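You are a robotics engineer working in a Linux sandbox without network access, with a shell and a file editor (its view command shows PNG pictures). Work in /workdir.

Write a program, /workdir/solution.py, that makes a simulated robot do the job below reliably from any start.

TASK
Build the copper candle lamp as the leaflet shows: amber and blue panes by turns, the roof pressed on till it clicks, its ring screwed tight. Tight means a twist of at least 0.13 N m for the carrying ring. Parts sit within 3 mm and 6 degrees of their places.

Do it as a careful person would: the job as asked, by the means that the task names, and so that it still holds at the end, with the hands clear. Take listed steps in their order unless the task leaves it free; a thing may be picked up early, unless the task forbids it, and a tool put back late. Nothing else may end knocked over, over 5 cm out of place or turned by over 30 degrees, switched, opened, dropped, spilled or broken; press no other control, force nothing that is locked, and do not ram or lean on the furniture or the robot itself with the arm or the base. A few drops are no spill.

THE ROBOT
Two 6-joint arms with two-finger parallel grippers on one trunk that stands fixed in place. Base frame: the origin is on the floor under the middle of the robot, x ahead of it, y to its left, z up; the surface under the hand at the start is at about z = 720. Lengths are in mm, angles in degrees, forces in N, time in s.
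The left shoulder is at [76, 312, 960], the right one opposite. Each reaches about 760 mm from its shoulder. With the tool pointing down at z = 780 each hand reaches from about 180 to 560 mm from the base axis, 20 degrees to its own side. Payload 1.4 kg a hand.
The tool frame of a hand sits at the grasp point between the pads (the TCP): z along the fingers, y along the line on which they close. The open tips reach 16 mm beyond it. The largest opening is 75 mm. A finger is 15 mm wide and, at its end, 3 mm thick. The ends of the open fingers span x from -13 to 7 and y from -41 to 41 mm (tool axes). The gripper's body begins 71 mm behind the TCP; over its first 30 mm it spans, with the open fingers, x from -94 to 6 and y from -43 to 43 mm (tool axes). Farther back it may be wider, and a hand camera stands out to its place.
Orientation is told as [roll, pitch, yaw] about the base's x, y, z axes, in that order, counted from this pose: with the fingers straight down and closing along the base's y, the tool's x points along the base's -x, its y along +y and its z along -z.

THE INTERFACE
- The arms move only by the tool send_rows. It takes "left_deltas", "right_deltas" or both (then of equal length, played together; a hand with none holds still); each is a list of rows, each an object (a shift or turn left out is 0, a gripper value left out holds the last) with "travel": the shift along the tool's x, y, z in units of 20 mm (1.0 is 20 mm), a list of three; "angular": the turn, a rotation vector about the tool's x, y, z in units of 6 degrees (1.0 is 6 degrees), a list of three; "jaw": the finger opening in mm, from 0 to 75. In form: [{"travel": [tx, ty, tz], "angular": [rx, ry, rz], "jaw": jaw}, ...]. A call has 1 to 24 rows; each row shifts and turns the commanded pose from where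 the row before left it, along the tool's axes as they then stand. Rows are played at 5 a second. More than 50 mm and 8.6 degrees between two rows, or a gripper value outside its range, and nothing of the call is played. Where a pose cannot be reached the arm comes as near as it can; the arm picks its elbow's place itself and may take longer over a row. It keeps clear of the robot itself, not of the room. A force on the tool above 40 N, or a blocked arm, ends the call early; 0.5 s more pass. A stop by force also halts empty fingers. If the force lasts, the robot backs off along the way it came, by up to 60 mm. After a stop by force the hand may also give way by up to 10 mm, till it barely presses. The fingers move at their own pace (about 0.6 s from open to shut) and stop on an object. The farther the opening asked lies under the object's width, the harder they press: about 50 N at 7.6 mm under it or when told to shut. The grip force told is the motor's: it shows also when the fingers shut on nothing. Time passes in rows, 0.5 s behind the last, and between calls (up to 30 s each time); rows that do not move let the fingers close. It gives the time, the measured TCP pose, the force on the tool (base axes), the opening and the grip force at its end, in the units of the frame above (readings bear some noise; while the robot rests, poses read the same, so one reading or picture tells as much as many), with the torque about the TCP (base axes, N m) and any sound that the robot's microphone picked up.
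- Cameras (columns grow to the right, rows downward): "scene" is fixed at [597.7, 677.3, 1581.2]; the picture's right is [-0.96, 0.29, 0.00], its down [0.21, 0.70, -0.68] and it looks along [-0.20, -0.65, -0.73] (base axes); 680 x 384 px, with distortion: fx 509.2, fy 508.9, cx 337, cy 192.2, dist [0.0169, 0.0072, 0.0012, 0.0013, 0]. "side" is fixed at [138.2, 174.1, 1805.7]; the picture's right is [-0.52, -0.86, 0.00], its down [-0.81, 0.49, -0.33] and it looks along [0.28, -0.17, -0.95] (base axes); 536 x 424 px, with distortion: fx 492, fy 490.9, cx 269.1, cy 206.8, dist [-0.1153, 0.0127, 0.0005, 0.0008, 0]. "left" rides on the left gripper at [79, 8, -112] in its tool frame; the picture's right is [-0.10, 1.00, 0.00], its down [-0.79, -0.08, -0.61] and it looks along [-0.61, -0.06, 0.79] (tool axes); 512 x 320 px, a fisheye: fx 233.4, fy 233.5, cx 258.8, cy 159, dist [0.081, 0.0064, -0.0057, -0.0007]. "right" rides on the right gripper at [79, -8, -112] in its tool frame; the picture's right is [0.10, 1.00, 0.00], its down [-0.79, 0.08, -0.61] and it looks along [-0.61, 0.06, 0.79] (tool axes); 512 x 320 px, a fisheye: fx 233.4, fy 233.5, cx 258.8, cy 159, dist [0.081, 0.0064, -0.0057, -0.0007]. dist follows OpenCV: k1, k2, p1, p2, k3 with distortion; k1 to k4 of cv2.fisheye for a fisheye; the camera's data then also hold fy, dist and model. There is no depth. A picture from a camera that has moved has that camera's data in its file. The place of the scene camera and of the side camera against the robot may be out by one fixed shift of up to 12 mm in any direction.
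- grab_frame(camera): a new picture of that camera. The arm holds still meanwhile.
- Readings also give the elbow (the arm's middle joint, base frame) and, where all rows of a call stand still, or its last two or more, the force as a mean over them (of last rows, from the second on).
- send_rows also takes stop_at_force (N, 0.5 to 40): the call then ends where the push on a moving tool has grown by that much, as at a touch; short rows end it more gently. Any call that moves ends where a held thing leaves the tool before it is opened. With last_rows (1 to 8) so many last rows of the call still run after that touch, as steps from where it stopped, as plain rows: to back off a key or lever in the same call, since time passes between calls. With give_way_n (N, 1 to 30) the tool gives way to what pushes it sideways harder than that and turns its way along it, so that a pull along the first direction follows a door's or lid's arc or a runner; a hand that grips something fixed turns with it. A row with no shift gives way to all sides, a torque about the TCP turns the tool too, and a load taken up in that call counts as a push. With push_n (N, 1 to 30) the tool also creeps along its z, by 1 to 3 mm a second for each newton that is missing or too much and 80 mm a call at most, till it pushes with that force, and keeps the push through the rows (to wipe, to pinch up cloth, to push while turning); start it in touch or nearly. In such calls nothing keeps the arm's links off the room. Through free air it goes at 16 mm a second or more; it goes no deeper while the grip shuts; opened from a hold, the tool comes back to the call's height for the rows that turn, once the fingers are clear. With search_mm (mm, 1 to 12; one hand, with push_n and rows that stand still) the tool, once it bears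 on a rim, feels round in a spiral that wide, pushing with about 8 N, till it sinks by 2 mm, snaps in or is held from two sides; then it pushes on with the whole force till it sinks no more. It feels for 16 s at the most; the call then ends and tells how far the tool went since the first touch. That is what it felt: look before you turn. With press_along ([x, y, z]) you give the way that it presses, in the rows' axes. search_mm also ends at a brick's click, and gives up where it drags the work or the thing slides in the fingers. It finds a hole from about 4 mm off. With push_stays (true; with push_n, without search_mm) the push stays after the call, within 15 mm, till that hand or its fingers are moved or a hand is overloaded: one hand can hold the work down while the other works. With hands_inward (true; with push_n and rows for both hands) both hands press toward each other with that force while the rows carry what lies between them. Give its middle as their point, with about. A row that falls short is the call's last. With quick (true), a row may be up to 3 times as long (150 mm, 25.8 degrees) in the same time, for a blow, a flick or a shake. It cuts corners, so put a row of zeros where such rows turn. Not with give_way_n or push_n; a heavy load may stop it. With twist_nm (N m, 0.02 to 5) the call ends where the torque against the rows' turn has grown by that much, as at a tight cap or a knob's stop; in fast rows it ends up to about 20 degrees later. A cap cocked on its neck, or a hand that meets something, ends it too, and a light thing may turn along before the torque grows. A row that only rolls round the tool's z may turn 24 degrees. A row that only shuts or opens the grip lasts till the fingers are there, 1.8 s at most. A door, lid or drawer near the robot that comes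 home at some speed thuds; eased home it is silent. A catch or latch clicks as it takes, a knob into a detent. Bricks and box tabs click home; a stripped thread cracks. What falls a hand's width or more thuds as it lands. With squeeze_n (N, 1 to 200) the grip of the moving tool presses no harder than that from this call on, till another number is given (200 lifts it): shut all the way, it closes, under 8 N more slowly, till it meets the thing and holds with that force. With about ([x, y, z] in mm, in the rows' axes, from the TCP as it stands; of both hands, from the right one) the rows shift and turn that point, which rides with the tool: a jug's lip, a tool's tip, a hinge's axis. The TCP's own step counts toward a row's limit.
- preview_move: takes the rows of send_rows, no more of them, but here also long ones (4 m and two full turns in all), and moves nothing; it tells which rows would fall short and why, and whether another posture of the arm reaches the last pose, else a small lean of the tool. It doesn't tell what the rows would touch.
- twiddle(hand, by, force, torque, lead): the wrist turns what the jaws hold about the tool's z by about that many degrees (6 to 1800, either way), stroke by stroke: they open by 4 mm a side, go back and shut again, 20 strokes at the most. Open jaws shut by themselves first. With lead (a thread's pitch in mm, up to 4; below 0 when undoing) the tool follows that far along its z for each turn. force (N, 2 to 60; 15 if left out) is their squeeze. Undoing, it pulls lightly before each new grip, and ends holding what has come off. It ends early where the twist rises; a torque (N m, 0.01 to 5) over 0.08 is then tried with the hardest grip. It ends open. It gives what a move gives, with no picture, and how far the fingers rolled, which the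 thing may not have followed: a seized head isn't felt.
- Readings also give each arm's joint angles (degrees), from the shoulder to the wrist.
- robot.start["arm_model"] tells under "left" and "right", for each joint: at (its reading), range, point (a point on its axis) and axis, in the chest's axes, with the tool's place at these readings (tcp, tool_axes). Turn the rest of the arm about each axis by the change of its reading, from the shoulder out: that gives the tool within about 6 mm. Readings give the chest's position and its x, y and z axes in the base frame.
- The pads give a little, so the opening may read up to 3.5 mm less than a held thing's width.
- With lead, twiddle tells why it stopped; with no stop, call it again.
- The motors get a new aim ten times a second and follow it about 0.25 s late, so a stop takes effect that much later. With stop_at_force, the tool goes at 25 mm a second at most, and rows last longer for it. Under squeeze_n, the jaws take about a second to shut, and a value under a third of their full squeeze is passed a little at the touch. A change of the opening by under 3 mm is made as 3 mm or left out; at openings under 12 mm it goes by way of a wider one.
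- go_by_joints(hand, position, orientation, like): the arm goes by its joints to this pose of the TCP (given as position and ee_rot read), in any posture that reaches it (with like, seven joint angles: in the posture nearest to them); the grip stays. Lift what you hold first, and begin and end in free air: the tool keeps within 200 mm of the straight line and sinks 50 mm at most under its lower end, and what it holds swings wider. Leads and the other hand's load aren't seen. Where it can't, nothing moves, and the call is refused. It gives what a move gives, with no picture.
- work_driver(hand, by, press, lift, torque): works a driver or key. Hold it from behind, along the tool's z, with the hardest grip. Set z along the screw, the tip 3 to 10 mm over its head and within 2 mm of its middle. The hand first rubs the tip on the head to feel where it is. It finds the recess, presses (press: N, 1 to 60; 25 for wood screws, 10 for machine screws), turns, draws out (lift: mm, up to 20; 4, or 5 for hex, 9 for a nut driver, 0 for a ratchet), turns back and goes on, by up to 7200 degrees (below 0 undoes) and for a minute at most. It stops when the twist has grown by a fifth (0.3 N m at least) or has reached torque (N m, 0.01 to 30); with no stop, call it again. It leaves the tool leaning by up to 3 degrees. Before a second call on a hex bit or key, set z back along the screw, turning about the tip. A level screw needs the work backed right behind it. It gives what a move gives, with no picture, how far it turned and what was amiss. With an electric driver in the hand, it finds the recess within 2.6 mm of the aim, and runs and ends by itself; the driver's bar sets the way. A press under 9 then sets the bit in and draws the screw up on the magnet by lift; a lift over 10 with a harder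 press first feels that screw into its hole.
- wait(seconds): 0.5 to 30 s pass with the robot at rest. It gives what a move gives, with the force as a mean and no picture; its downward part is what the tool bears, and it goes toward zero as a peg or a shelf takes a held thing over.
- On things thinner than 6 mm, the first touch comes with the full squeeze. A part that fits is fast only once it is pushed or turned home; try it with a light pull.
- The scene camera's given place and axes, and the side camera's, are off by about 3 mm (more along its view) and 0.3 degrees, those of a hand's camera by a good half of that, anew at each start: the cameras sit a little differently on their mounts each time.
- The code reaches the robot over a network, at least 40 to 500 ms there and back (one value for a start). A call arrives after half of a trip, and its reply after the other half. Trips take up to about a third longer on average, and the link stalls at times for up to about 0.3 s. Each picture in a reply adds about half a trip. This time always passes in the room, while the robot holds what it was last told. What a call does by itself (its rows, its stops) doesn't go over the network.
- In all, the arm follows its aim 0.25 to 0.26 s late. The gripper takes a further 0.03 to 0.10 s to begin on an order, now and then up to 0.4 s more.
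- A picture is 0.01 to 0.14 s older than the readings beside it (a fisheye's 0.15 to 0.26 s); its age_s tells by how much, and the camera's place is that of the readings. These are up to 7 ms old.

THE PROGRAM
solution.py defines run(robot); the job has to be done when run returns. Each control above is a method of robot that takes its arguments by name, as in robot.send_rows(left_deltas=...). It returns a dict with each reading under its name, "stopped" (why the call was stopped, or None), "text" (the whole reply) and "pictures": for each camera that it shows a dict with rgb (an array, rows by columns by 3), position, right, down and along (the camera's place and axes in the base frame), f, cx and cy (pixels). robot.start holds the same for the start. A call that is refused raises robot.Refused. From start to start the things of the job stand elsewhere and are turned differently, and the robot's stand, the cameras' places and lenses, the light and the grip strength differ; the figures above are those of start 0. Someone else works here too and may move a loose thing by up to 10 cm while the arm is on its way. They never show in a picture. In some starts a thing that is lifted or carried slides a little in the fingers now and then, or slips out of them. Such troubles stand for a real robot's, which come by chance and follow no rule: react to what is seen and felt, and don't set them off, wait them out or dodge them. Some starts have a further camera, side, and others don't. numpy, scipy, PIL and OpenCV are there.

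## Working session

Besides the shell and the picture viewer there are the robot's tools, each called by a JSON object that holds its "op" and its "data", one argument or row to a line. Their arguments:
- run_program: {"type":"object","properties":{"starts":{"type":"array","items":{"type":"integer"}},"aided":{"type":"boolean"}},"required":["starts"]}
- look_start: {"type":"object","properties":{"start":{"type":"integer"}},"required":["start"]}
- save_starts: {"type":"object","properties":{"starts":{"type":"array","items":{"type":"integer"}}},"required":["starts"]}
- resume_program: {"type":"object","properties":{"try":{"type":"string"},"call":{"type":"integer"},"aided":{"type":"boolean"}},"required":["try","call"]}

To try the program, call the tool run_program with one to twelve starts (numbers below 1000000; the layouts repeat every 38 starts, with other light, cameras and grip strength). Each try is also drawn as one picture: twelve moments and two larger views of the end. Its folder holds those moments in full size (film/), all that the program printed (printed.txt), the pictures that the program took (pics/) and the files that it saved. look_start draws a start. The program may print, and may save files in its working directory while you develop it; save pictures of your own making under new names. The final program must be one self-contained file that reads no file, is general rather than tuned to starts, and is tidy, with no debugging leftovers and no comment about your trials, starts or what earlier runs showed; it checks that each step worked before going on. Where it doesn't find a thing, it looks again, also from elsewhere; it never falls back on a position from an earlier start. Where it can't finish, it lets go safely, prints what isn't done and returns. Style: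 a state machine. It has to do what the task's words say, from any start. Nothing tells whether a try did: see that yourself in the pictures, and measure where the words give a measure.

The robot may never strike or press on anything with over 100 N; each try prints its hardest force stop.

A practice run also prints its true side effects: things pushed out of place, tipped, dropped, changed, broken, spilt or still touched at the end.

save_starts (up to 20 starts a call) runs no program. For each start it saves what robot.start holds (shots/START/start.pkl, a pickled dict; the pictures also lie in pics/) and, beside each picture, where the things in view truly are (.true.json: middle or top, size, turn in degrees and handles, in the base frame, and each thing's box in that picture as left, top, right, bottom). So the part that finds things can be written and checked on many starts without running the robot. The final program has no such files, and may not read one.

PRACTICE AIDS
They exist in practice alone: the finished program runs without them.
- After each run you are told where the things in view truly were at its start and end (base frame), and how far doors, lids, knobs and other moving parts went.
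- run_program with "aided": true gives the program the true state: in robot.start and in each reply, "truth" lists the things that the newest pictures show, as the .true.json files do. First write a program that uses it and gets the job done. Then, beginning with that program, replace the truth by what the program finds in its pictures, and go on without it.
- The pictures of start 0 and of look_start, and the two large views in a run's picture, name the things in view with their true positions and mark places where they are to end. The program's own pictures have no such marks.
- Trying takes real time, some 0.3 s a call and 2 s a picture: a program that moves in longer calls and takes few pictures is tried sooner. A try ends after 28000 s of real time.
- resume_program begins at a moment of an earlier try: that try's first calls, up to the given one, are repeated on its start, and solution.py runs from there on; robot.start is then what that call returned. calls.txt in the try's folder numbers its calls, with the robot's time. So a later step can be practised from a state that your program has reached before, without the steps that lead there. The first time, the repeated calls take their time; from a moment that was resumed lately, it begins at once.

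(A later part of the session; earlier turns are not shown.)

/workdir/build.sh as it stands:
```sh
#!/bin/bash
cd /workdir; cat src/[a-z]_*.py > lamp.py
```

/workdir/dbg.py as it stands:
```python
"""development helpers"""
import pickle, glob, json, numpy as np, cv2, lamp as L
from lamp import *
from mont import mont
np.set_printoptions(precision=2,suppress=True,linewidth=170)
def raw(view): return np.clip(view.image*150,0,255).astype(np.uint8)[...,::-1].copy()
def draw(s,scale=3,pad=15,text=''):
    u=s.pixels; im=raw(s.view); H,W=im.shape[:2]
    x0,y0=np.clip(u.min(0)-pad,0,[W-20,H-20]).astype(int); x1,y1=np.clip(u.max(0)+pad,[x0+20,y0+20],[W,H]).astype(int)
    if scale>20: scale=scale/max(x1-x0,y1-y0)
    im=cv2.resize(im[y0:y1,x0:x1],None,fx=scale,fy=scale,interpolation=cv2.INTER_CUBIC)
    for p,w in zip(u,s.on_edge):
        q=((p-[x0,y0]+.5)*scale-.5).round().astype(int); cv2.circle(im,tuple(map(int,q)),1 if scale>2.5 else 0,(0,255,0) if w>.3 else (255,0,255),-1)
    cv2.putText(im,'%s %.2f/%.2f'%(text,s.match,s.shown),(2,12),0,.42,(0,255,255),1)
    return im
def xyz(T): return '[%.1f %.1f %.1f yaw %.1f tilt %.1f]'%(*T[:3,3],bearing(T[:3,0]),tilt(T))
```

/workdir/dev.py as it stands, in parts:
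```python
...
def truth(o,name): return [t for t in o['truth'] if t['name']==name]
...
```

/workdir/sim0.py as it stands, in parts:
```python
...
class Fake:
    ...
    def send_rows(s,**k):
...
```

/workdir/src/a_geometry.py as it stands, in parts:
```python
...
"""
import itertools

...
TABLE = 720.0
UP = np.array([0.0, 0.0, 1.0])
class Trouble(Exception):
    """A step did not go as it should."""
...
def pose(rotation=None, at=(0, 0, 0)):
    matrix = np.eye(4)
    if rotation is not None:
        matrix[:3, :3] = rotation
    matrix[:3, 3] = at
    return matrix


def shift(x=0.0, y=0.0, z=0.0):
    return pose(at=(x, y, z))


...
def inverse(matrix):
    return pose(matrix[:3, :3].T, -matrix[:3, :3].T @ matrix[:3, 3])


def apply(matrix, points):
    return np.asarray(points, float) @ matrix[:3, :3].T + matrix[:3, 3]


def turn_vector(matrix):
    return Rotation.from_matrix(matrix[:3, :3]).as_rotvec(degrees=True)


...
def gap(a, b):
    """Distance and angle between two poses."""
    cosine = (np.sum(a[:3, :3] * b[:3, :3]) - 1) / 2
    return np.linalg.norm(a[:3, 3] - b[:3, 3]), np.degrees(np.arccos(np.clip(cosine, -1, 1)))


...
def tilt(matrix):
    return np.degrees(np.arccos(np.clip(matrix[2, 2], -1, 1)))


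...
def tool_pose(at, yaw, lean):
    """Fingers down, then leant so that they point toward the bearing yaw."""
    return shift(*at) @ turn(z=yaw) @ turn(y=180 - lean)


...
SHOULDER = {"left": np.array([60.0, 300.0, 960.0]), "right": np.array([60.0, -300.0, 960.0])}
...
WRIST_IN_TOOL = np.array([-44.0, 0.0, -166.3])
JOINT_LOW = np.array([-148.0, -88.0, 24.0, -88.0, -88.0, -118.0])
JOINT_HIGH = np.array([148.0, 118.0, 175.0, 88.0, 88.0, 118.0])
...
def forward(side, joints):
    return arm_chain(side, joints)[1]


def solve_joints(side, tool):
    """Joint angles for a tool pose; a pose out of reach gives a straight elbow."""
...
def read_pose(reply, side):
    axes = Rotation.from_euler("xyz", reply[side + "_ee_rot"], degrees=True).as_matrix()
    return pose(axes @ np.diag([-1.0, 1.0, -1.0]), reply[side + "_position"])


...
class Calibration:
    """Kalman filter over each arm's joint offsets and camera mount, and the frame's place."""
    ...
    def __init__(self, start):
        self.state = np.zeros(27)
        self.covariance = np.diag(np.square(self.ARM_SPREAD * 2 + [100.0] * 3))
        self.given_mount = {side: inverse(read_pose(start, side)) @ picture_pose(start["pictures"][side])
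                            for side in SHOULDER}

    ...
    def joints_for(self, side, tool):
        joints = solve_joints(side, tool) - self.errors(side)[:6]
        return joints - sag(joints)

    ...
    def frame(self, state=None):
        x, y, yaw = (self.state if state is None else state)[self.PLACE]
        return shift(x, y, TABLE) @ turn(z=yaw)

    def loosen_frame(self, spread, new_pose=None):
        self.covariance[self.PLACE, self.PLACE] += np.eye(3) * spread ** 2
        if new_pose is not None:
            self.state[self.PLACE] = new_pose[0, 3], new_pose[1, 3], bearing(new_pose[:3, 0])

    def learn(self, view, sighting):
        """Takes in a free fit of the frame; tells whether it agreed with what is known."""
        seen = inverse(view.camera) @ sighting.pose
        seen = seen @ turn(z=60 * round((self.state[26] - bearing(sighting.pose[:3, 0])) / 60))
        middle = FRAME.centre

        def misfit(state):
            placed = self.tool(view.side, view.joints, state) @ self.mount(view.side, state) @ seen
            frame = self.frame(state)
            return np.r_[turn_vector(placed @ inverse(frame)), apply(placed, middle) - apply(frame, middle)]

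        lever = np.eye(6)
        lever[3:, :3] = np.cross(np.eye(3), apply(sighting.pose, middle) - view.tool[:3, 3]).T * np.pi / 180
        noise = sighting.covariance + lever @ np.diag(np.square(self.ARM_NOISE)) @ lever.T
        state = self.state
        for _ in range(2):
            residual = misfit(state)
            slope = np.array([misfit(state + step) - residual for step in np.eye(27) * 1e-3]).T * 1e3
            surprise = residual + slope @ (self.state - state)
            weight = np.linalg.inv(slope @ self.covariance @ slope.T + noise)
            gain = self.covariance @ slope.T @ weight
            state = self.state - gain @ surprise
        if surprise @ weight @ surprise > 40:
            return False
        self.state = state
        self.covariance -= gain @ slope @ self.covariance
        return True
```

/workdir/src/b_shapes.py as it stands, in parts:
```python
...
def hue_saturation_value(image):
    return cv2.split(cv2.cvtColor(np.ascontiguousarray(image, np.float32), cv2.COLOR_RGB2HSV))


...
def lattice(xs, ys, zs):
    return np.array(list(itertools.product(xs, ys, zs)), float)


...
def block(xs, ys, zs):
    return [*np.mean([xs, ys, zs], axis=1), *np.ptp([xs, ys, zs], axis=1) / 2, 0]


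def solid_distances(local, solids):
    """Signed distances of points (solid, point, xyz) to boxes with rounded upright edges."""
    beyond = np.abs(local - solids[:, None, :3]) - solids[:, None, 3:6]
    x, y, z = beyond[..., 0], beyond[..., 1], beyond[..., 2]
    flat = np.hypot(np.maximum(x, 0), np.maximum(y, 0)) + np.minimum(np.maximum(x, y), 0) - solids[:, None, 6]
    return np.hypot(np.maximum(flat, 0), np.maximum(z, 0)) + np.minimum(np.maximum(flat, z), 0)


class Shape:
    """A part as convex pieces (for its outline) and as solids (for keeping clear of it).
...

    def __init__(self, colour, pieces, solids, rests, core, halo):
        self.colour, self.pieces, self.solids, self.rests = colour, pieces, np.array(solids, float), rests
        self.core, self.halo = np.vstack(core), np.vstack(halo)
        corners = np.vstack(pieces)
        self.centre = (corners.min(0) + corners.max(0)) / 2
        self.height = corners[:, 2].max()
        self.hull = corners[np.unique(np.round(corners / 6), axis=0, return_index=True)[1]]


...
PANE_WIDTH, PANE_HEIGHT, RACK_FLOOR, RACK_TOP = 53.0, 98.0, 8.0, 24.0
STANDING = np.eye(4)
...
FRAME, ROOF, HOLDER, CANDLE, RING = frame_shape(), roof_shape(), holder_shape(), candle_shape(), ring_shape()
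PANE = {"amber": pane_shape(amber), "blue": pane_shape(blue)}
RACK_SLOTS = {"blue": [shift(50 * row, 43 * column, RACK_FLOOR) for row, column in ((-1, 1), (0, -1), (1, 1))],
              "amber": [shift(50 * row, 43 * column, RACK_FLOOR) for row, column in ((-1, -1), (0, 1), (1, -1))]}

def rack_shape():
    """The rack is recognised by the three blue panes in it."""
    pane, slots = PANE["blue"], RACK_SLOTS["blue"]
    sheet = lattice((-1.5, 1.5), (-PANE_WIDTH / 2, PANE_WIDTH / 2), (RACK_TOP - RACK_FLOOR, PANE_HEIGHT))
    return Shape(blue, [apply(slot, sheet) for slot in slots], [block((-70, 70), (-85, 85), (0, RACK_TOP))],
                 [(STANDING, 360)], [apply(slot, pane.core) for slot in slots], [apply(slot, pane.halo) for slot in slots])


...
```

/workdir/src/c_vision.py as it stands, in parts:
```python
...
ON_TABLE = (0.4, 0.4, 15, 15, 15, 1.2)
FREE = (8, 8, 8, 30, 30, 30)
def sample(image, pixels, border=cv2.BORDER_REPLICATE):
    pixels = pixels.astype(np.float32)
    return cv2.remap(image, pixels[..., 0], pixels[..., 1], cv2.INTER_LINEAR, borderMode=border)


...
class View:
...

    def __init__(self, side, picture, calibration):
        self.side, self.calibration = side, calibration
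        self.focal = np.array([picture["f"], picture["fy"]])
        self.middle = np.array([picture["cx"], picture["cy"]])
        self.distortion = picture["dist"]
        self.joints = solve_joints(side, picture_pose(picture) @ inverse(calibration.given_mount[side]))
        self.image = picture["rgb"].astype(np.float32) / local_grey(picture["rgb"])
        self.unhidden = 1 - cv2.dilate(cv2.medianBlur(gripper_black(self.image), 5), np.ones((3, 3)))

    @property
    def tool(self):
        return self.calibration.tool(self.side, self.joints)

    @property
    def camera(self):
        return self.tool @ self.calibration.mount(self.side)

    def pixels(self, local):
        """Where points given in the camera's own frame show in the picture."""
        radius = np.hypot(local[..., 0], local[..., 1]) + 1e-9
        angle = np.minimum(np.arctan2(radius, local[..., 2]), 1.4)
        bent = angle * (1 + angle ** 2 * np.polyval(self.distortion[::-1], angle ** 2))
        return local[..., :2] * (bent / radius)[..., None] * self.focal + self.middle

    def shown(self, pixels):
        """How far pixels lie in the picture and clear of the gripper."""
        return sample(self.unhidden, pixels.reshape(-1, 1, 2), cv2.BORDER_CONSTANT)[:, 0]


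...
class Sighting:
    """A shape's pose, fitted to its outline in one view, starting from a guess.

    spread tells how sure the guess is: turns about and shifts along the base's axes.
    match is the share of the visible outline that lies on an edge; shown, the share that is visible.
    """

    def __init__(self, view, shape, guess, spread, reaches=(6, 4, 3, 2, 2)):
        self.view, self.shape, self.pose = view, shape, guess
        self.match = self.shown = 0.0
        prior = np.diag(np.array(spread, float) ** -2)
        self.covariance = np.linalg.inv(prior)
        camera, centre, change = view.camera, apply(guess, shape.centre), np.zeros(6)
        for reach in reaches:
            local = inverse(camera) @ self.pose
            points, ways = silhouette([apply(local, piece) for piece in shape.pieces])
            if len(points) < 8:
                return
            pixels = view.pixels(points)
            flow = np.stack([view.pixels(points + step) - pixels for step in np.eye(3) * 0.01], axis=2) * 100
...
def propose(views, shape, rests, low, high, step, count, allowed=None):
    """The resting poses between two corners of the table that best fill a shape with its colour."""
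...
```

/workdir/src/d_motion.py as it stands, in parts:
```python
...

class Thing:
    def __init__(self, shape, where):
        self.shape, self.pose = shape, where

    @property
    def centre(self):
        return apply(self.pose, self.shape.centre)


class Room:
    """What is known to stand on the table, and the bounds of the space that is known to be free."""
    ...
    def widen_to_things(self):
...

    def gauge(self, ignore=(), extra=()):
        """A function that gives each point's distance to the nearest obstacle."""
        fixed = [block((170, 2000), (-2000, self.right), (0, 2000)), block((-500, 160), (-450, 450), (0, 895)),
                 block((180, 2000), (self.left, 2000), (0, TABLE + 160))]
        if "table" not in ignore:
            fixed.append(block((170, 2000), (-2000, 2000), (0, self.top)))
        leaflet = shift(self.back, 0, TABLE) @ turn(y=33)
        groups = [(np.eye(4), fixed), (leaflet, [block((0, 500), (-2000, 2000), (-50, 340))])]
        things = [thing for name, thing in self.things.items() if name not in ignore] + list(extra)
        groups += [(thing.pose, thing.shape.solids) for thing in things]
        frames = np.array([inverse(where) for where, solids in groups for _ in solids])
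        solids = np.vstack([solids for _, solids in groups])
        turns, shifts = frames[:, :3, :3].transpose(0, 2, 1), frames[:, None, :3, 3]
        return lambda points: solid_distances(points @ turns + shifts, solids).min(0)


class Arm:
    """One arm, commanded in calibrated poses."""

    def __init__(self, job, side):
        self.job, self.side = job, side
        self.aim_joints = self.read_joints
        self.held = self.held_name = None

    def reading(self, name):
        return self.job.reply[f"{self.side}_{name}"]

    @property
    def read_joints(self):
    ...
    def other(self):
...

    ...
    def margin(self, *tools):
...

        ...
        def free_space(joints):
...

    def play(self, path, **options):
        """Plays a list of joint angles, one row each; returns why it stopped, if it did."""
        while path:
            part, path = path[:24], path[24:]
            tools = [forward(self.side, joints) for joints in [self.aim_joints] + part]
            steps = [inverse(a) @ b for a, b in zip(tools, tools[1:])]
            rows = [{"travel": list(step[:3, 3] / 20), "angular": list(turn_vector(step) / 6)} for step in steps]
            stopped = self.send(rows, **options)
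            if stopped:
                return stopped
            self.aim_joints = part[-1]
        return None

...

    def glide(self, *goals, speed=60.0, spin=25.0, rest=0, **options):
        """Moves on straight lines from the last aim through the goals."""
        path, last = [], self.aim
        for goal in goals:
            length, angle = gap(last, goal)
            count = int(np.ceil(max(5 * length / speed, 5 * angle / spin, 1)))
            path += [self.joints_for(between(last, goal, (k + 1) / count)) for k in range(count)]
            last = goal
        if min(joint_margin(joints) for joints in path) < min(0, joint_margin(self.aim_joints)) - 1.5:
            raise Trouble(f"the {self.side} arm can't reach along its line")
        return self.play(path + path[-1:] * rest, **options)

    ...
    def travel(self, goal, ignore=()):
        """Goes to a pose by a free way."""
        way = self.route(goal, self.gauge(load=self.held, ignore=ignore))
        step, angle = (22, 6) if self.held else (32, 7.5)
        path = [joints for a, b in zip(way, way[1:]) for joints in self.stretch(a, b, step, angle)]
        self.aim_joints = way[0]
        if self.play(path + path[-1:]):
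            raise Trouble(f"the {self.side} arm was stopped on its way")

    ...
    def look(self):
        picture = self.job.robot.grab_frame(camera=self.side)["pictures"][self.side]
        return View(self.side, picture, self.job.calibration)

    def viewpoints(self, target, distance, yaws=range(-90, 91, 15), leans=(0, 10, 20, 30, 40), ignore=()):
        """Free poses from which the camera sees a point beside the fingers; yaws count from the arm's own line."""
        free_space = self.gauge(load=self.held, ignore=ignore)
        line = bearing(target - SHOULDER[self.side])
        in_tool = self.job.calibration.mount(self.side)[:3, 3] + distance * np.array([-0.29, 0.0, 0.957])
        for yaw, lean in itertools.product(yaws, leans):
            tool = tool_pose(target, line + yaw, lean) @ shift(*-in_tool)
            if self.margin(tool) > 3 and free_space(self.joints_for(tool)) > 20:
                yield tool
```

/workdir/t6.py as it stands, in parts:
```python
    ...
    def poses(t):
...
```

```bash
cd /workdir
python3 - <<'E'
def sub(p,a,b,n=1):
    s=open(p).read(); assert a in s,(p,a); open(p,'w').write(s.replace(a,b) if n==0 else s.replace(a,b,n))
p='src/c_vision.py'
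sub(p,'''    def __init__(self, side, picture, calibration):
        self.side, self.calibration = side, calibration''','''    def __init__(self, side, picture, calibration, play=0.0):
        self.side, self.calibration = side, calibration''')
sub(p,'''inverse(calibration.given_mount[side]))
''','''inverse(calibration.given_mount[side]))
        self.joints[0] -= play
''')
sub(p,'''    def shown(self''','''    def without(self, things):
        """The same view, with the places where these things show counted as hidden."""
        mask, to_camera = np.zeros(self.unhidden.shape, np.uint8), inverse(self.camera)
        for thing in things:
            for piece in thing.shape.pieces:
                hull = cv2.convexHull(self.pixels(apply(to_camera @ thing.pose, piece)).astype(np.float32))
                cv2.fillConvexPoly(mask, np.round(hull).astype(np.int32), 1)
        view = copy.copy(self)
        view.unhidden = self.unhidden * (1 - cv2.dilate(mask, np.ones((5, 5))))
        return view

    def shown(self''')
sub(p,'''    spread tells how sure the guess is: turns about and shifts along the base's axes.''','''    spread tells how sure the guess is: turns about and shifts along the given axes.''')
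sub(p,'reaches=(6, 4, 3, 2, 2)):','reaches=(6, 4, 3, 2, 2), axes=STANDING):')
sub(p,'''        prior = np.diag(np.array(spread, float) ** -2)
''','''        both = np.kron(np.eye(2), axes[:3, :3])
        prior = both @ np.diag(np.array(spread, float) ** -2) @ both.T
''')
sub('src/a_geometry.py','import itertools','import copy\nimport itertools')
sub('src/a_geometry.py','JOINT_LOW =','HEADING_PLAY = 0.13\nJOINT_LOW =')
p='src/b_shapes.py'; s=open(p).read(); a=s.index('def rack_shape')
open(p,'w').write(s[:a]+'''def filled_rack_shape():
    """The rack is recognised by the three blue panes in it."""
    pane, slots = PANE["blue"], RACK_SLOTS["blue"]
    sheet = lattice((-1.5, 1.5), (-PANE_WIDTH / 2, PANE_WIDTH / 2), (RACK_TOP - RACK_FLOOR, PANE_HEIGHT))
    return Shape(blue, [apply(slot, sheet) for slot in slots], [], [(STANDING, 360)],
                 [apply(slot, pane.core) for slot in slots], [apply(slot, pane.halo) for slot in slots])


FILLED_RACK = filled_rack_shape()
RACK = Shape(None, [lattice((-70, 70), (-85, 85), (0, RACK_TOP))], [block((-70, 70), (-85, 85), (0, RACK_TOP))])


''')
sub(p,'solids, rests, core, halo):','solids, rests=(), core=(UP,), halo=(UP,)):')
p='src/d_motion.py'
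sub(p,'''        self.aim_joints = self.read_joints
        self.held = self.held_name = None
''','''        self.held = self.held_name = None
        self.play = self.lead = 0.0
        self.aim_joints = self.joints
''')
sub(p,'''    @property
    def read_joints(self):
        return solve_joints(self.side, read_pose(self.job.reply, self.side))
''','''    @property
    def joints(self):
        joints = solve_joints(self.side, read_pose(self.job.reply, self.side))
        joints[0] -= self.play
        return joints
''')
sub(p,'read_joints','joints',0)
sub(p,'''    """One arm, commanded in calibrated poses."""''','''    """One arm, commanded in calibrated poses.

    The first joint has play: play is how far its motor stands ahead of the arm, lead how far it is aimed ahead.
    """''')
s=open(p).read(); a=s.index('    def play(self'); b=s.index('    def glide')
open(p,'w').write(s[:a]+'''    def resume(self):
        """Lets the next move count from where the arm is instead of where it was aimed."""
        self.aim_joints, self.lead = self.joints, self.play

    def follow(self, path, **options):
        """Plays a list of joint angles, one row each; returns why it stopped, if it did."""
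        for first in range(0, len(path), 24):
            motors = [self.aim_joints + np.eye(6)[0] * self.lead]
            for joints in path[first:first + 24]:
                if abs(joints[0] - self.aim_joints[0]) > 0.01:
                    self.lead = np.copysign(HEADING_PLAY, joints[0] - self.aim_joints[0])
                self.aim_joints = joints
                motors.append(joints + np.eye(6)[0] * self.lead)
            tools = [forward(self.side, joints) for joints in motors]
            steps = [inverse(a) @ b for a, b in zip(tools, tools[1:])]
            rows = [{"travel": list(step[:3, 3] / 20), "angular": list(turn_vector(step) / 6)} for step in steps]
            stopped = self.send(rows, [joints[0] for joints in motors], **options)
            if stopped:
                return stopped
        return None

    def send(self, rows, headings=(), **options):
        heading, self.play = self.joints[0], 0.0
        self.job.reply = self.job.robot.send_rows(**{self.side + "_deltas": rows}, **options)
        stopped, motor = self.job.reply["stopped"], self.joints[0]
        for passed in [] if stopped else [each for each in headings if abs(each - motor) > 0.5]:
            heading = np.clip(heading, passed - HEADING_PLAY, passed + HEADING_PLAY)
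        self.play = np.clip(motor - heading, -HEADING_PLAY, HEADING_PLAY)
        if stopped:
            self.resume()
            self.other.resume()
        return stopped

'''+s[b:])
sub(p,'self.play(path','self.follow(path',0)
sub(p,'        self.aim_joints = way[0]\n','        self.resume()\n')
sub(p,'self.job.calibration)\n\n    def viewpoints','self.job.calibration, self.play)\n\n    def viewpoints')
sub(p,'np.array([-0.29, 0.0, 0.957])','np.array([-0.35, 0.0, 0.937])')
E
cat > src/e_job.py <<'E'
# ---------------------------------------------------------------- the job

PARKING = {"left": tool_pose((290, 370, 1010), 0, 10), "right": tool_pose((290, -225, 1010), 15, 10)}
SURVEY_POSES = ((250, 200, -15, 0), (330, 140, 15, 15), (340, 170, -40, 15), (280, 30, -70, 5), (370, 40, -10, 20))
TABLE_CORNERS = np.array([(190.0, -490.0), (730.0, 420.0)])
IN_HAND = (0.7, 3, 0.7, 2.5, 2, 2.5)


class Scout:
    """Finds the things on the table and keeps the room's record of them up to date."""

    def __init__(self, job):
        self.job, self.calibration, self.things = job, job.calibration, job.room.things
        self.front = None

    def others(self, name):
        return [thing for other, thing in self.things.items() if other != name]

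    def survey_views(self):
        views = []
        for arm in self.job.arms.values():
            self.job.park(arm.other)
            sign = np.sign(SHOULDER[arm.side][1])
            for x, y, yaw, lean in SURVEY_POSES:
                arm.travel(tool_pose((x, y * sign, 1000), yaw * sign, lean))
                views.append(arm.look())
        return views

    @staticmethod
    def whole_frame(view, near, span):
        """The frame's pose from one view alone, if nearly all of it shows."""
        guesses = propose([view], FRAME, FRAME.rests, near[:2] - span, near[:2] + span, 6, 3)
        sightings = [Sighting(view, FRAME, guess, FREE, (10, 7, 5, 3, 2, 2)) for _, guess in guesses]
        sightings = [each for each in sightings if each.match > 0.6 and each.shown > 0.55 and tilt(each.pose) < 12]
        return max(sightings, key=lambda each: each.match * each.shown, default=None)

    def learn_from(self, view):
        sighting = self.whole_frame(view, self.calibration.frame()[:3, 3], 130)
        if sighting and gap(sighting.pose, self.calibration.frame())[0] > 25 and view.side in self.calibration.known:
            self.calibration.loosen_frame(50, sighting.pose)
        return bool(sighting) and self.calibration.learn(view, sighting)

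    def calibrate(self, views):
        """Calibrates both arms on the frame; returns the further views taken for that."""
        first = [self.whole_frame(view, np.array([450.0, 0.0]), 250) for view in views]
        best = max(filter(None, first), key=lambda each: each.match * each.shown, default=None)
        if not best:
            raise Trouble("the frame is nowhere to be seen")
        self.calibration.loosen_frame(50, best.pose)
        for view in sorted(views, key=lambda view: view is not best.view):
            self.learn_from(view)
        close = []
        for arm in reversed(self.job.arms.values()):
            self.job.park(arm.other)
            for _ in range(5):
                used = [view.tool for view in close if view.side == arm.side]
                spots = arm.viewpoints(apply(self.calibration.frame(), FRAME.centre), 270)
                if spots:
                    arm.travel(max(spots, key=lambda tool: min([gap(tool, old)[1] for old in used], default=-gap(tool, arm.pose)[1])))
                    close.append(arm.look())
                    self.learn_from(close[-1])
        if len(self.calibration.known) < 2:
            raise Trouble("an arm could not be calibrated")
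        self.things["frame"] = Thing(FRAME, self.calibration.frame())
        return close

    def candidates(self, views, name, shape, rests, corners, step, count):
        """Likely poses of a thing, the best first, with their best sightings."""
        others = self.others(name)
        distances = solids_gauge([(thing.pose, thing.shape.solids) for thing in others if thing.shape.colour is not shape.colour or shape.colour is copper])
        clear = min(np.ptp(shape.hull, axis=0)[:2]) / 2 - 4
        views = [view.without(others if shape.colour in (wax, brass) else []) for view in views]
        found = []
        for score, guess in propose(views, shape, rests, *corners, step, count, lambda spots: distances(spots + 5 * UP) > clear):
            nearest = sorted(views, key=lambda view: gap(view.camera, guess)[0])
            sightings = (Sighting(view, shape, guess, ON_TABLE) for view in nearest)
            sightings = list(itertools.islice((each for each in sightings if each.shown > 0.5), 4))
            if sightings:
                best = max(sightings, key=lambda each: each.match * each.shown)
                found.append((score * np.mean([each.match for each in sightings]), best))
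        return sorted(found, key=lambda each: -each[0])

    def table_front(self, views):
        """Where the grey table top begins."""
        xs = np.arange(150.0, 480.0, 3.0)
        floor = lattice(xs, np.arange(-220, 300, 8), (TABLE,)).reshape(len(xs), -1, 3)
        greys = seen = 0
        for view in views:
            view = view.without(self.things.values())
            pixels = view.pixels(apply(inverse(view.camera), floor))
            shown = sample(view.unhidden, pixels, cv2.BORDER_CONSTANT)
            greys = greys + (shown * (hue_saturation_value(sample(view.image, pixels))[1] < 0.2)).sum(1)
            seen = seen + shown.sum(1)
        rise = np.convolve(greys / (seen + 1), np.r_[np.ones(5), -np.ones(5)], "valid")
        nearest = min(thing.centre[0] for thing in self.things.values())
        return min(xs[5 + rise.argmax()], nearest) if rise.max() > 1.2 else nearest

    def survey(self):
        views = self.survey_views()
        views += self.calibrate(views)
        for name, shape in (("roof", ROOF), ("rack", FILLED_RACK), ("holder", HOLDER), ("ring", RING), ("candle", CANDLE)):
            found = self.candidates(views, name, shape, shape.rests if shape is RING else shape.rests[:1], TABLE_CORNERS, 4, 5)
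            print(name, [(round(s, 2), round(b.match, 2), b.pose[:2, 3].round()) for s, b in found[:3]])
            where = found[0][1].pose
            if name == "rack":
                self.things[name] = Thing(RACK, where)
                for colour, slots in RACK_SLOTS.items():
                    self.things.update({f"{colour} pane {k + 1}": Thing(PANE[colour], where @ slot) for k, slot in enumerate(slots)})
            else:
                self.things[name] = Thing(shape, where)
        self.front = self.table_front(views)
        self.job.room.widen_to_things()


class Job:
    def __init__(self, robot):
        self.robot, self.reply = robot, robot.start
        self.calibration, self.room = Calibration(robot.start), Room()
        self.arms = {side: Arm(self, side) for side in SHOULDER}
        self.scout = Scout(self)

    def park(self, arm):
        if gap(arm.pose, PARKING[arm.side])[0] > 25:
            arm.travel(PARKING[arm.side])
E
python3 - <<'E'
def sub(p,a,b,n=1):
    s=open(p).read(); assert a in s,(p,a); open(p,'w').write(s.replace(a,b) if n==0 else s.replace(a,b,n))
p='src/d_motion.py'
sub(p,'''        frames = np.array([inverse(where) for where, solids in groups for _ in solids])
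        solids = np.vstack([solids for _, solids in groups])
        turns, shifts = frames[:, :3, :3].transpose(0, 2, 1), frames[:, None, :3, 3]
        return lambda points: solid_distances(points @ turns + shifts, solids).min(0)
''','''        return solids_gauge(groups)
''')
sub(p,'class Thing:','''def solids_gauge(groups):
    """A function that gives each point's distance to the nearest of some (pose, solids) groups."""
    frames = np.array([inverse(where) for where, solids in groups for _ in solids])
    solids = np.vstack([solids for _, solids in groups])
    turns, shifts = frames[:, :3, :3].transpose(0, 2, 1), frames[:, None, :3, 3]
    return lambda points: solid_distances(points @ turns + shifts, solids).min(0)


class Thing:''')
sub(p,'''        for yaw, lean in itertools.product(yaws, leans):
            tool = tool_pose(target, line + yaw, lean) @ shift(*-in_tool)
            if self.margin(tool) > 3 and free_space(self.joints_for(tool)) > 20:
                yield tool
''','''        tools = [tool_pose(target, line + yaw, lean) @ shift(*-in_tool) for yaw, lean in itertools.product(yaws, leans)]
        return [tool for tool in tools if self.margin(tool) > 3 and free_space(self.joints_for(tool)) > 20]
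''')
p='src/a_geometry.py'
sub(p,'        self.state = np.zeros(27)\n','        self.state, self.known = np.zeros(27), set()\n')
sub(p,'        self.state = state\n','        self.state = state\n        self.known.add(view.side)\n')
E
./build.sh; cat > proxy.py <<'E'
from dbg import *
import traceback, builtins, os
LOG=None
def log(*a):
    global LOG
    if LOG is None: LOG=open('log.txt','w')
    builtins.print(*a,file=LOG,flush=True)
L.print=log
class Proxy:
    """counts calls, keeps replies"""
    def __init__(s,robot,first=0):
        s.r=robot; s.start=robot.start; s.Refused=robot.Refused; s.n=first; s.log=[('start',{},robot.start)]; s.truth={}
        s.note(robot.start)
    def note(s,o):
        new={}
        for t in o.get('truth') or []: new.setdefault(t['name'],[]).append(t)
        s.truth.update(new)
    def __getattr__(s,name):
        if name.startswith('__'): raise AttributeError(name)
        f=getattr(s.r,name)
        def call(**k):
            o=f(**k); s.n+=1; s.log.append((name,k,o)); s.note(o)
            if o.get('stopped'): log('  [%d] STOP'%s.n,o['stopped'][:150])
            snd=[l for l in o['text'].split('\n') if 'sound' in l.lower() or 'microphone' in l.lower()]
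            if snd: log('  [%d] SOUND'%s.n,snd)
            return o
        return call
    def save(s): pickle.dump(s.log,open('log.pkl','wb'))
def snapshot(job,tag):
    r=job.robot; job.robot=None; rep=job.reply; job.reply={k:v for k,v in rep.items() if k!='pictures'}
    pickle.dump((job,r.n),open('snap_%s.pkl'%tag,'wb')); job.robot=r; job.reply=rep; log('SNAP',tag,'call',r.n)
def restore(p,path):
    job,n=pickle.load(open(path,'rb')); job.robot=p; p.n=n
    shapes={'frame':FRAME,'roof':ROOF,'holder':HOLDER,'candle':CANDLE,'ring':RING,'rack':RACK,'amber':PANE['amber'],'blue':PANE['blue']}
    for d in (job.room.things,getattr(job,'fitted',{})):
        for k,t in d.items(): t.shape=shapes[k.split()[0]]
    for a in job.arms.values():
        if a.held: a.held.shape=shapes[a.held_name.split()[0]]
    return job
NAMES={'frame':'copper frame','roof':'copper roof','holder':'candle holder','candle':'short candle','ring':'carrying ring'}
def guarded(robot,f):
    p=Proxy(robot)
    try: f(p)
    except Exception: log(traceback.format_exc(limit=-4)); builtins.print(traceback.format_exc(limit=-1))
    p.save()
E
cat > solution.py <<'E'
import sys; sys.path.insert(0,'/workdir')
from proxy import *
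def go(p):
    j=Job(p); j.scout.survey(); snapshot(j,'survey')
    log(j.calibration.state[:24].reshape(2,12))
    log('front',j.scout.front,{k:(j.room.things[k].centre-p.truth[n][0]['centre']).round() for k,n in NAMES.items()})
def run(robot): guarded(robot,go)
E
cat > lg.sh <<'E'
#!/bin/bash
# lg.sh [pattern] : logs of the newest run
cd /workdir/runs; n=$(ls | sort | tail -1 | cut -d_ -f1); for d in ${n}_*; do echo "== $d"; grep -E "${1:-.}" $d/log.txt | cut -c1-${2:-230}; done
E
chmod +x lg.sh
```

```text
(no output)
```

{"op": "run_program", "data": {
  "starts": [0,31,22],
  "aided": true
}}

```text
start 0: the program ran to its end; ended at 77 s after 44 calls; force stops 0; side effects: none; picture: runs/008_start0/film.png
truly, at the start (base frame, mm): copper frame middle [460.0, -56.0, 780.0], turned -146.0 degrees; candle holder middle [440.0, -229.0, 743.0], turned 93.0 degrees; short candle middle [370.0, 97.0, 750.0], turned 65.0 degrees; amber pane middle [509.0, 236.0, 777.0], turned -113.0 degrees; blue pane middle [474.0, 157.0, 777.0], turned -113.0 degrees; amber pane middle [520.0, 137.0, 777.0], turned -113.0 degrees; blue pane middle [554.0, 216.0, 777.0], turned -113.0 degrees; amber pane middle [600.0, 196.0, 777.0], turned -113.0 degrees; blue pane middle [566.0, 117.0, 777.0], turned -113.0 degrees; copper roof middle [572.0, -253.0, 765.0], turned -90.0 degrees; carrying ring middle [460.0, -386.0, 728.0], turned 161.0 degrees; button peg middle [440.0, 440.0, 748.0], turned 180.0 degrees; button peg middle [490.0, 440.0, 748.0], turned 180.0 degrees; cedar rail middle [545.0, 440.0, 801.0], turned -90.0 degrees; drilled stile middle [390.0, 700.0, 738.0], turned -90.0 degrees; rail rack middle [525.0, 440.0, 733.0], turned -90.0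 degrees
truly, at the end (base frame, mm): copper frame middle [460.0, -56.0, 780.0], turned -146.0 degrees; candle holder middle [440.0, -229.0, 743.0], turned 93.0 degrees; short candle middle [370.0, 97.0, 750.0], turned 65.0 degrees; amber pane middle [509.0, 236.0, 777.0], turned -113.0 degrees; blue pane middle [474.0, 157.0, 777.0], turned -113.0 degrees; amber pane middle [520.0, 137.0, 777.0], turned -113.0 degrees; blue pane middle [554.0, 216.0, 777.0], turned -113.0 degrees; amber pane middle [600.0, 196.0, 777.0], turned -113.0 degrees; blue pane middle [566.0, 117.0, 777.0], turned -113.0 degrees; copper roof middle [572.0, -253.0, 765.0], turned -90.0 degrees; carrying ring middle [460.0, -386.0, 728.0], turned 161.0 degrees; pane rack middle [537.0, 176.0, 732.0], turned -113.0 degrees; candle lamp leaflet middle [764.0, -36.0, 853.0], turned -89.0 degrees; button peg middle [440.0, 440.0, 748.0], turned 180.0 degrees; cedar rail middle [545.0, 440.0, 801.0], turned -90.0 degrees; button peg middle [490.0, 440.0, 748.0], turned 180.0 degrees

start 31: the program ran to its end; ended at 62 s after 43 calls; force stops 0; side effects: none; picture: runs/008_start31/film.png
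truly, at the start (base frame, mm): copper frame middle [525.0, -90.0, 780.0], turned 173.0 degrees; candle holder middle [448.0, -383.0, 743.0], turned -115.0 degrees; short candle middle [555.0, 18.0, 750.0], turned -96.0 degrees; amber pane middle [438.0, 227.0, 777.0], turned -88.0 degrees; blue pane middle [440.0, 141.0, 777.0], turned -88.0 degrees; amber pane middle [490.0, 143.0, 777.0], turned -88.0 degrees; blue pane middle [488.0, 228.0, 777.0], turned -88.0 degrees; amber pane middle [538.0, 230.0, 777.0], turned -88.0 degrees; blue pane middle [540.0, 144.0, 777.0], turned -88.0 degrees; copper roof middle [613.0, -290.0, 765.0], turned -84.0 degrees; carrying ring middle [452.0, -288.0, 745.0], turned -80.0 degrees; button peg middle [490.0, 440.0, 748.0], turned 180.0 degrees; drilled stile middle [440.0, 700.0, 738.0], turned -90.0 degrees; button peg middle [540.0, 440.0, 748.0], turned 180.0 degrees; cedar rail middle [595.0, 440.0, 801.0], turned -90.0 degrees; plain stile middle [515.0, 700.0, 738.0], turned -90.0 degrees
truly, at the end (base frame, mm): copper frame middle [525.0, -90.0, 780.0], turned 173.0 degrees; candle holder middle [448.0, -383.0, 743.0], turned -115.0 degrees; short candle middle [555.0, 18.0, 750.0], turned -96.0 degrees; amber pane middle [438.0, 227.0, 777.0], turned -88.0 degrees; blue pane middle [440.0, 141.0, 777.0], turned -88.0 degrees; amber pane middle [490.0, 143.0, 777.0], turned -88.0 degrees; blue pane middle [488.0, 228.0, 777.0], turned -88.0 degrees; amber pane middle [538.0, 230.0, 777.0], turned -88.0 degrees; blue pane middle [540.0, 144.0, 777.0], turned -88.0 degrees; copper roof middle [613.0, -290.0, 765.0], turned -84.0 degrees; carrying ring middle [452.0, -288.0, 745.0], turned -80.0 degrees; pane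 rack middle [489.0, 185.0, 732.0], turned -88.0 degrees; candle lamp leaflet middle [807.0, -45.0, 853.0], turned -90.0 degrees

start 22: the program ran to its end; ended at 69 s after 43 calls; force stops 0; side effects: none; picture: runs/008_start22/film.png
truly, at the start (base frame, mm): copper frame middle [484.0, -9.0, 780.0], turned 63.0 degrees; candle holder middle [397.0, -363.0, 743.0], turned -129.0 degrees; short candle middle [344.0, 102.0, 750.0], turned -116.0 degrees; amber pane middle [445.0, 253.0, 777.0], turned -90.0 degrees; blue pane middle [444.0, 167.0, 777.0], turned -90.0 degrees; amber pane middle [494.0, 167.0, 777.0], turned -90.0 degrees; blue pane middle [495.0, 253.0, 777.0], turned -90.0 degrees; amber pane middle [545.0, 253.0, 777.0], turned -90.0 degrees; blue pane middle [544.0, 167.0, 777.0], turned -90.0 degrees; copper roof middle [501.0, -210.0, 765.0], turned -89.0 degrees; carrying ring middle [317.0, -238.0, 728.0], turned 142.0 degrees; button peg middle [390.0, 490.0, 748.0], turned 180.0 degrees; button peg middle [440.0, 490.0, 748.0], turned 180.0 degrees; cedar rail middle [495.0, 490.0, 801.0], turned -90.0 degrees; rail rack middle [475.0, 490.0, 733.0], turned -90.0 degrees; cedar rail middle [555.0, 490.0, 801.0], turned -90.0 degrees
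truly, at the end (base frame, mm): copper frame middle [484.0, -9.0, 780.0], turned 63.0 degrees; candle holder middle [397.0, -363.0, 743.0], turned -129.0 degrees; short candle middle [344.0, 102.0, 750.0], turned -116.0 degrees; amber pane middle [445.0, 253.0, 777.0], turned -90.0 degrees; blue pane middle [444.0, 167.0, 777.0], turned -90.0 degrees; amber pane middle [494.0, 167.0, 777.0], turned -90.0 degrees; blue pane middle [495.0, 253.0, 777.0], turned -90.0 degrees; amber pane middle [545.0, 253.0, 777.0], turned -90.0 degrees; blue pane middle [544.0, 167.0, 777.0], turned -90.0 degrees; copper roof middle [501.0, -210.0, 765.0], turned -89.0 degrees; carrying ring middle [317.0, -238.0, 728.0], turned 142.0 degrees; pane rack middle [495.0, 210.0, 732.0], turned -90.0 degrees; candle lamp leaflet middle [714.0, 27.0, 853.0], turned -91.0 degrees
```

```bash
cd /workdir; ./lg.sh
```

```text
== 008_start0
roof [(np.float32(0.66), np.float32(0.89), array([ 574., -244.])), (np.float32(0.35), np.float32(0.87), array([ 575., -246.])), (np.float32(0.22), np.float32(0.49), array([ 568., -240.]))]
rack [(np.float32(0.49), np.float32(0.97), array([528., 182.])), (np.float32(0.27), np.float32(0.68), array([479., 198.])), (np.float32(0.2), np.float32(0.64), array([496., 102.]))]
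holder [(np.float32(0.56), np.float32(0.84), array([ 442., -224.])), (np.float32(0.12), np.float32(0.46), array([ 438., -217.])), (np.float32(0.09), np.float32(0.77), array([ 441., -226.]))]
ring [(np.float32(0.38), np.float32(0.78), array([ 458., -405.])), (np.float32(0.11), np.float32(0.28), array([ 462., -400.])), (np.float32(0.09), np.float32(0.33), array([ 453., -392.]))]
candle [(np.float32(0.42), np.float32(0.67), array([364., 102.])), (np.float32(0.09), np.float32(0.26), array([400., 420.])), (np.float32(0.08), np.float32(0.38), array([613., 422.]))]
SNAP survey call 44
[[ 1.42  0.94 -0.32  2.87  0.24 -3.22  0.03  0.2   0.02 -1.41  1.34  0.82]
 [ 1.2   0.26 -0.07 -0.15 -0.93 -0.65 -0.08  0.04 -0.09  0.05  1.61  1.13]]
front 300.0 {'frame': array([-3.,  6., -0.]), 'roof': array([2., 9., 2.]), 'holder': array([2., 5., 0.]), 'candle': array([-6.,  5., -2.]), 'ring': array([ 6.,  5., -0.])}
== 008_start22
roof [(np.float32(0.7), np.float32(0.92), array([ 512., -198.])), (np.float32(0.17), np.float32(0.8), array([ 511., -198.])), (np.float32(0.14), np.float32(0.53), array([ 508., -195.]))]
rack [(np.float32(0.53), np.float32(0.89), array([492., 221.])), (np.float32(0.32), np.float32(0.62), array([439., 219.])), (np.float32(0.22), np.float32(0.69), array([542., 222.]))]
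holder [(np.float32(0.45), np.float32(0.84), array([ 413., -351.])), (np.float32(0.18), np.float32(0.79), array([ 413., -351.])), (np.float32(0.12), np.float32(0.65), array([ 411., -351.]))]
ring [(np.float32(0.44), np.float32(0.65), array([ 314., -252.])), (np.float32(0.1), np.float32(0.26), array([ 320., -247.])), (np.float32(0.1), np.float32(0.27), array([ 314., -242.]))]
candle [(np.float32(0.39), np.float32(0.78), array([339., 107.])), (np.float32(0.05), np.float32(0.35), array([339., 125.])), (np.float32(0.04), np.float32(0.13), array([603., 247.]))]
SNAP survey call 43
[[ 0.31  0.82 -0.6   1.52  3.49  0.35  0.1   0.27  0.17 -1.72  0.45  1.97]
 [ 1.23  0.66 -0.6  -2.39  0.74 -3.02  0.06 -0.02 -0.09 -0.62  0.76 -0.63]]
front 258.0 {'frame': array([ 3., 12., -0.]), 'roof': array([11., 13.,  1.]), 'holder': array([16., 12.,  0.]), 'candle': array([-5.,  5., -2.]), 'ring': array([12.,  6., -0.])}
== 008_start31
roof [(np.float32(0.54), np.float32(0.89), array([ 604., -307.])), (np.float32(0.22), np.float32(0.7), array([ 604., -311.])), (np.float32(0.16), np.float32(0.34), array([ 600., -305.]))]
rack [(np.float32(0.53), np.float32(0.9), array([492., 170.])), (np.float32(0.31), np.float32(0.74), array([441., 165.])), (np.float32(0.26), np.float32(0.68), array([541., 167.]))]
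holder [(np.float32(0.55), np.float32(0.85), array([ 439., -394.])), (np.float32(0.28), np.float32(0.85), array([ 439., -394.])), (np.float32(0.09), np.float32(0.28), array([ 430., -376.]))]
ring [(np.float32(0.11), np.float32(0.36), array([ 440., -290.])), (np.float32(0.1), np.float32(0.25), array([ 433., -291.])), (np.float32(0.09), np.float32(0.21), array([ 449., -290.]))]
candle [(np.float32(0.13), np.float32(0.46), array([557.,   1.])), (np.float32(0.09), np.float32(0.34), array([483., 418.])), (np.float32(0.08), np.float32(0.27), array([553., 401.]))]
SNAP survey call 43
[[-1.53  0.63 -0.48 -2.25 -1.01 -0.86 -0.16  0.02  0.11 -2.3  -1.57 -1.05]
 [-1.89  0.84 -0.35  2.63 -0.86 -2.21  0.13 -0.01  0.1  -2.34 -1.6  -0.11]]
front 354.0 {'frame': array([ -3., -16.,  -0.]), 'roof': array([ -9., -17.,   1.]), 'holder': array([ -9., -11.,  -0.]), 'candle': array([  2., -17.,  -2.]), 'ring': array([-13., -26., -17.])}
```

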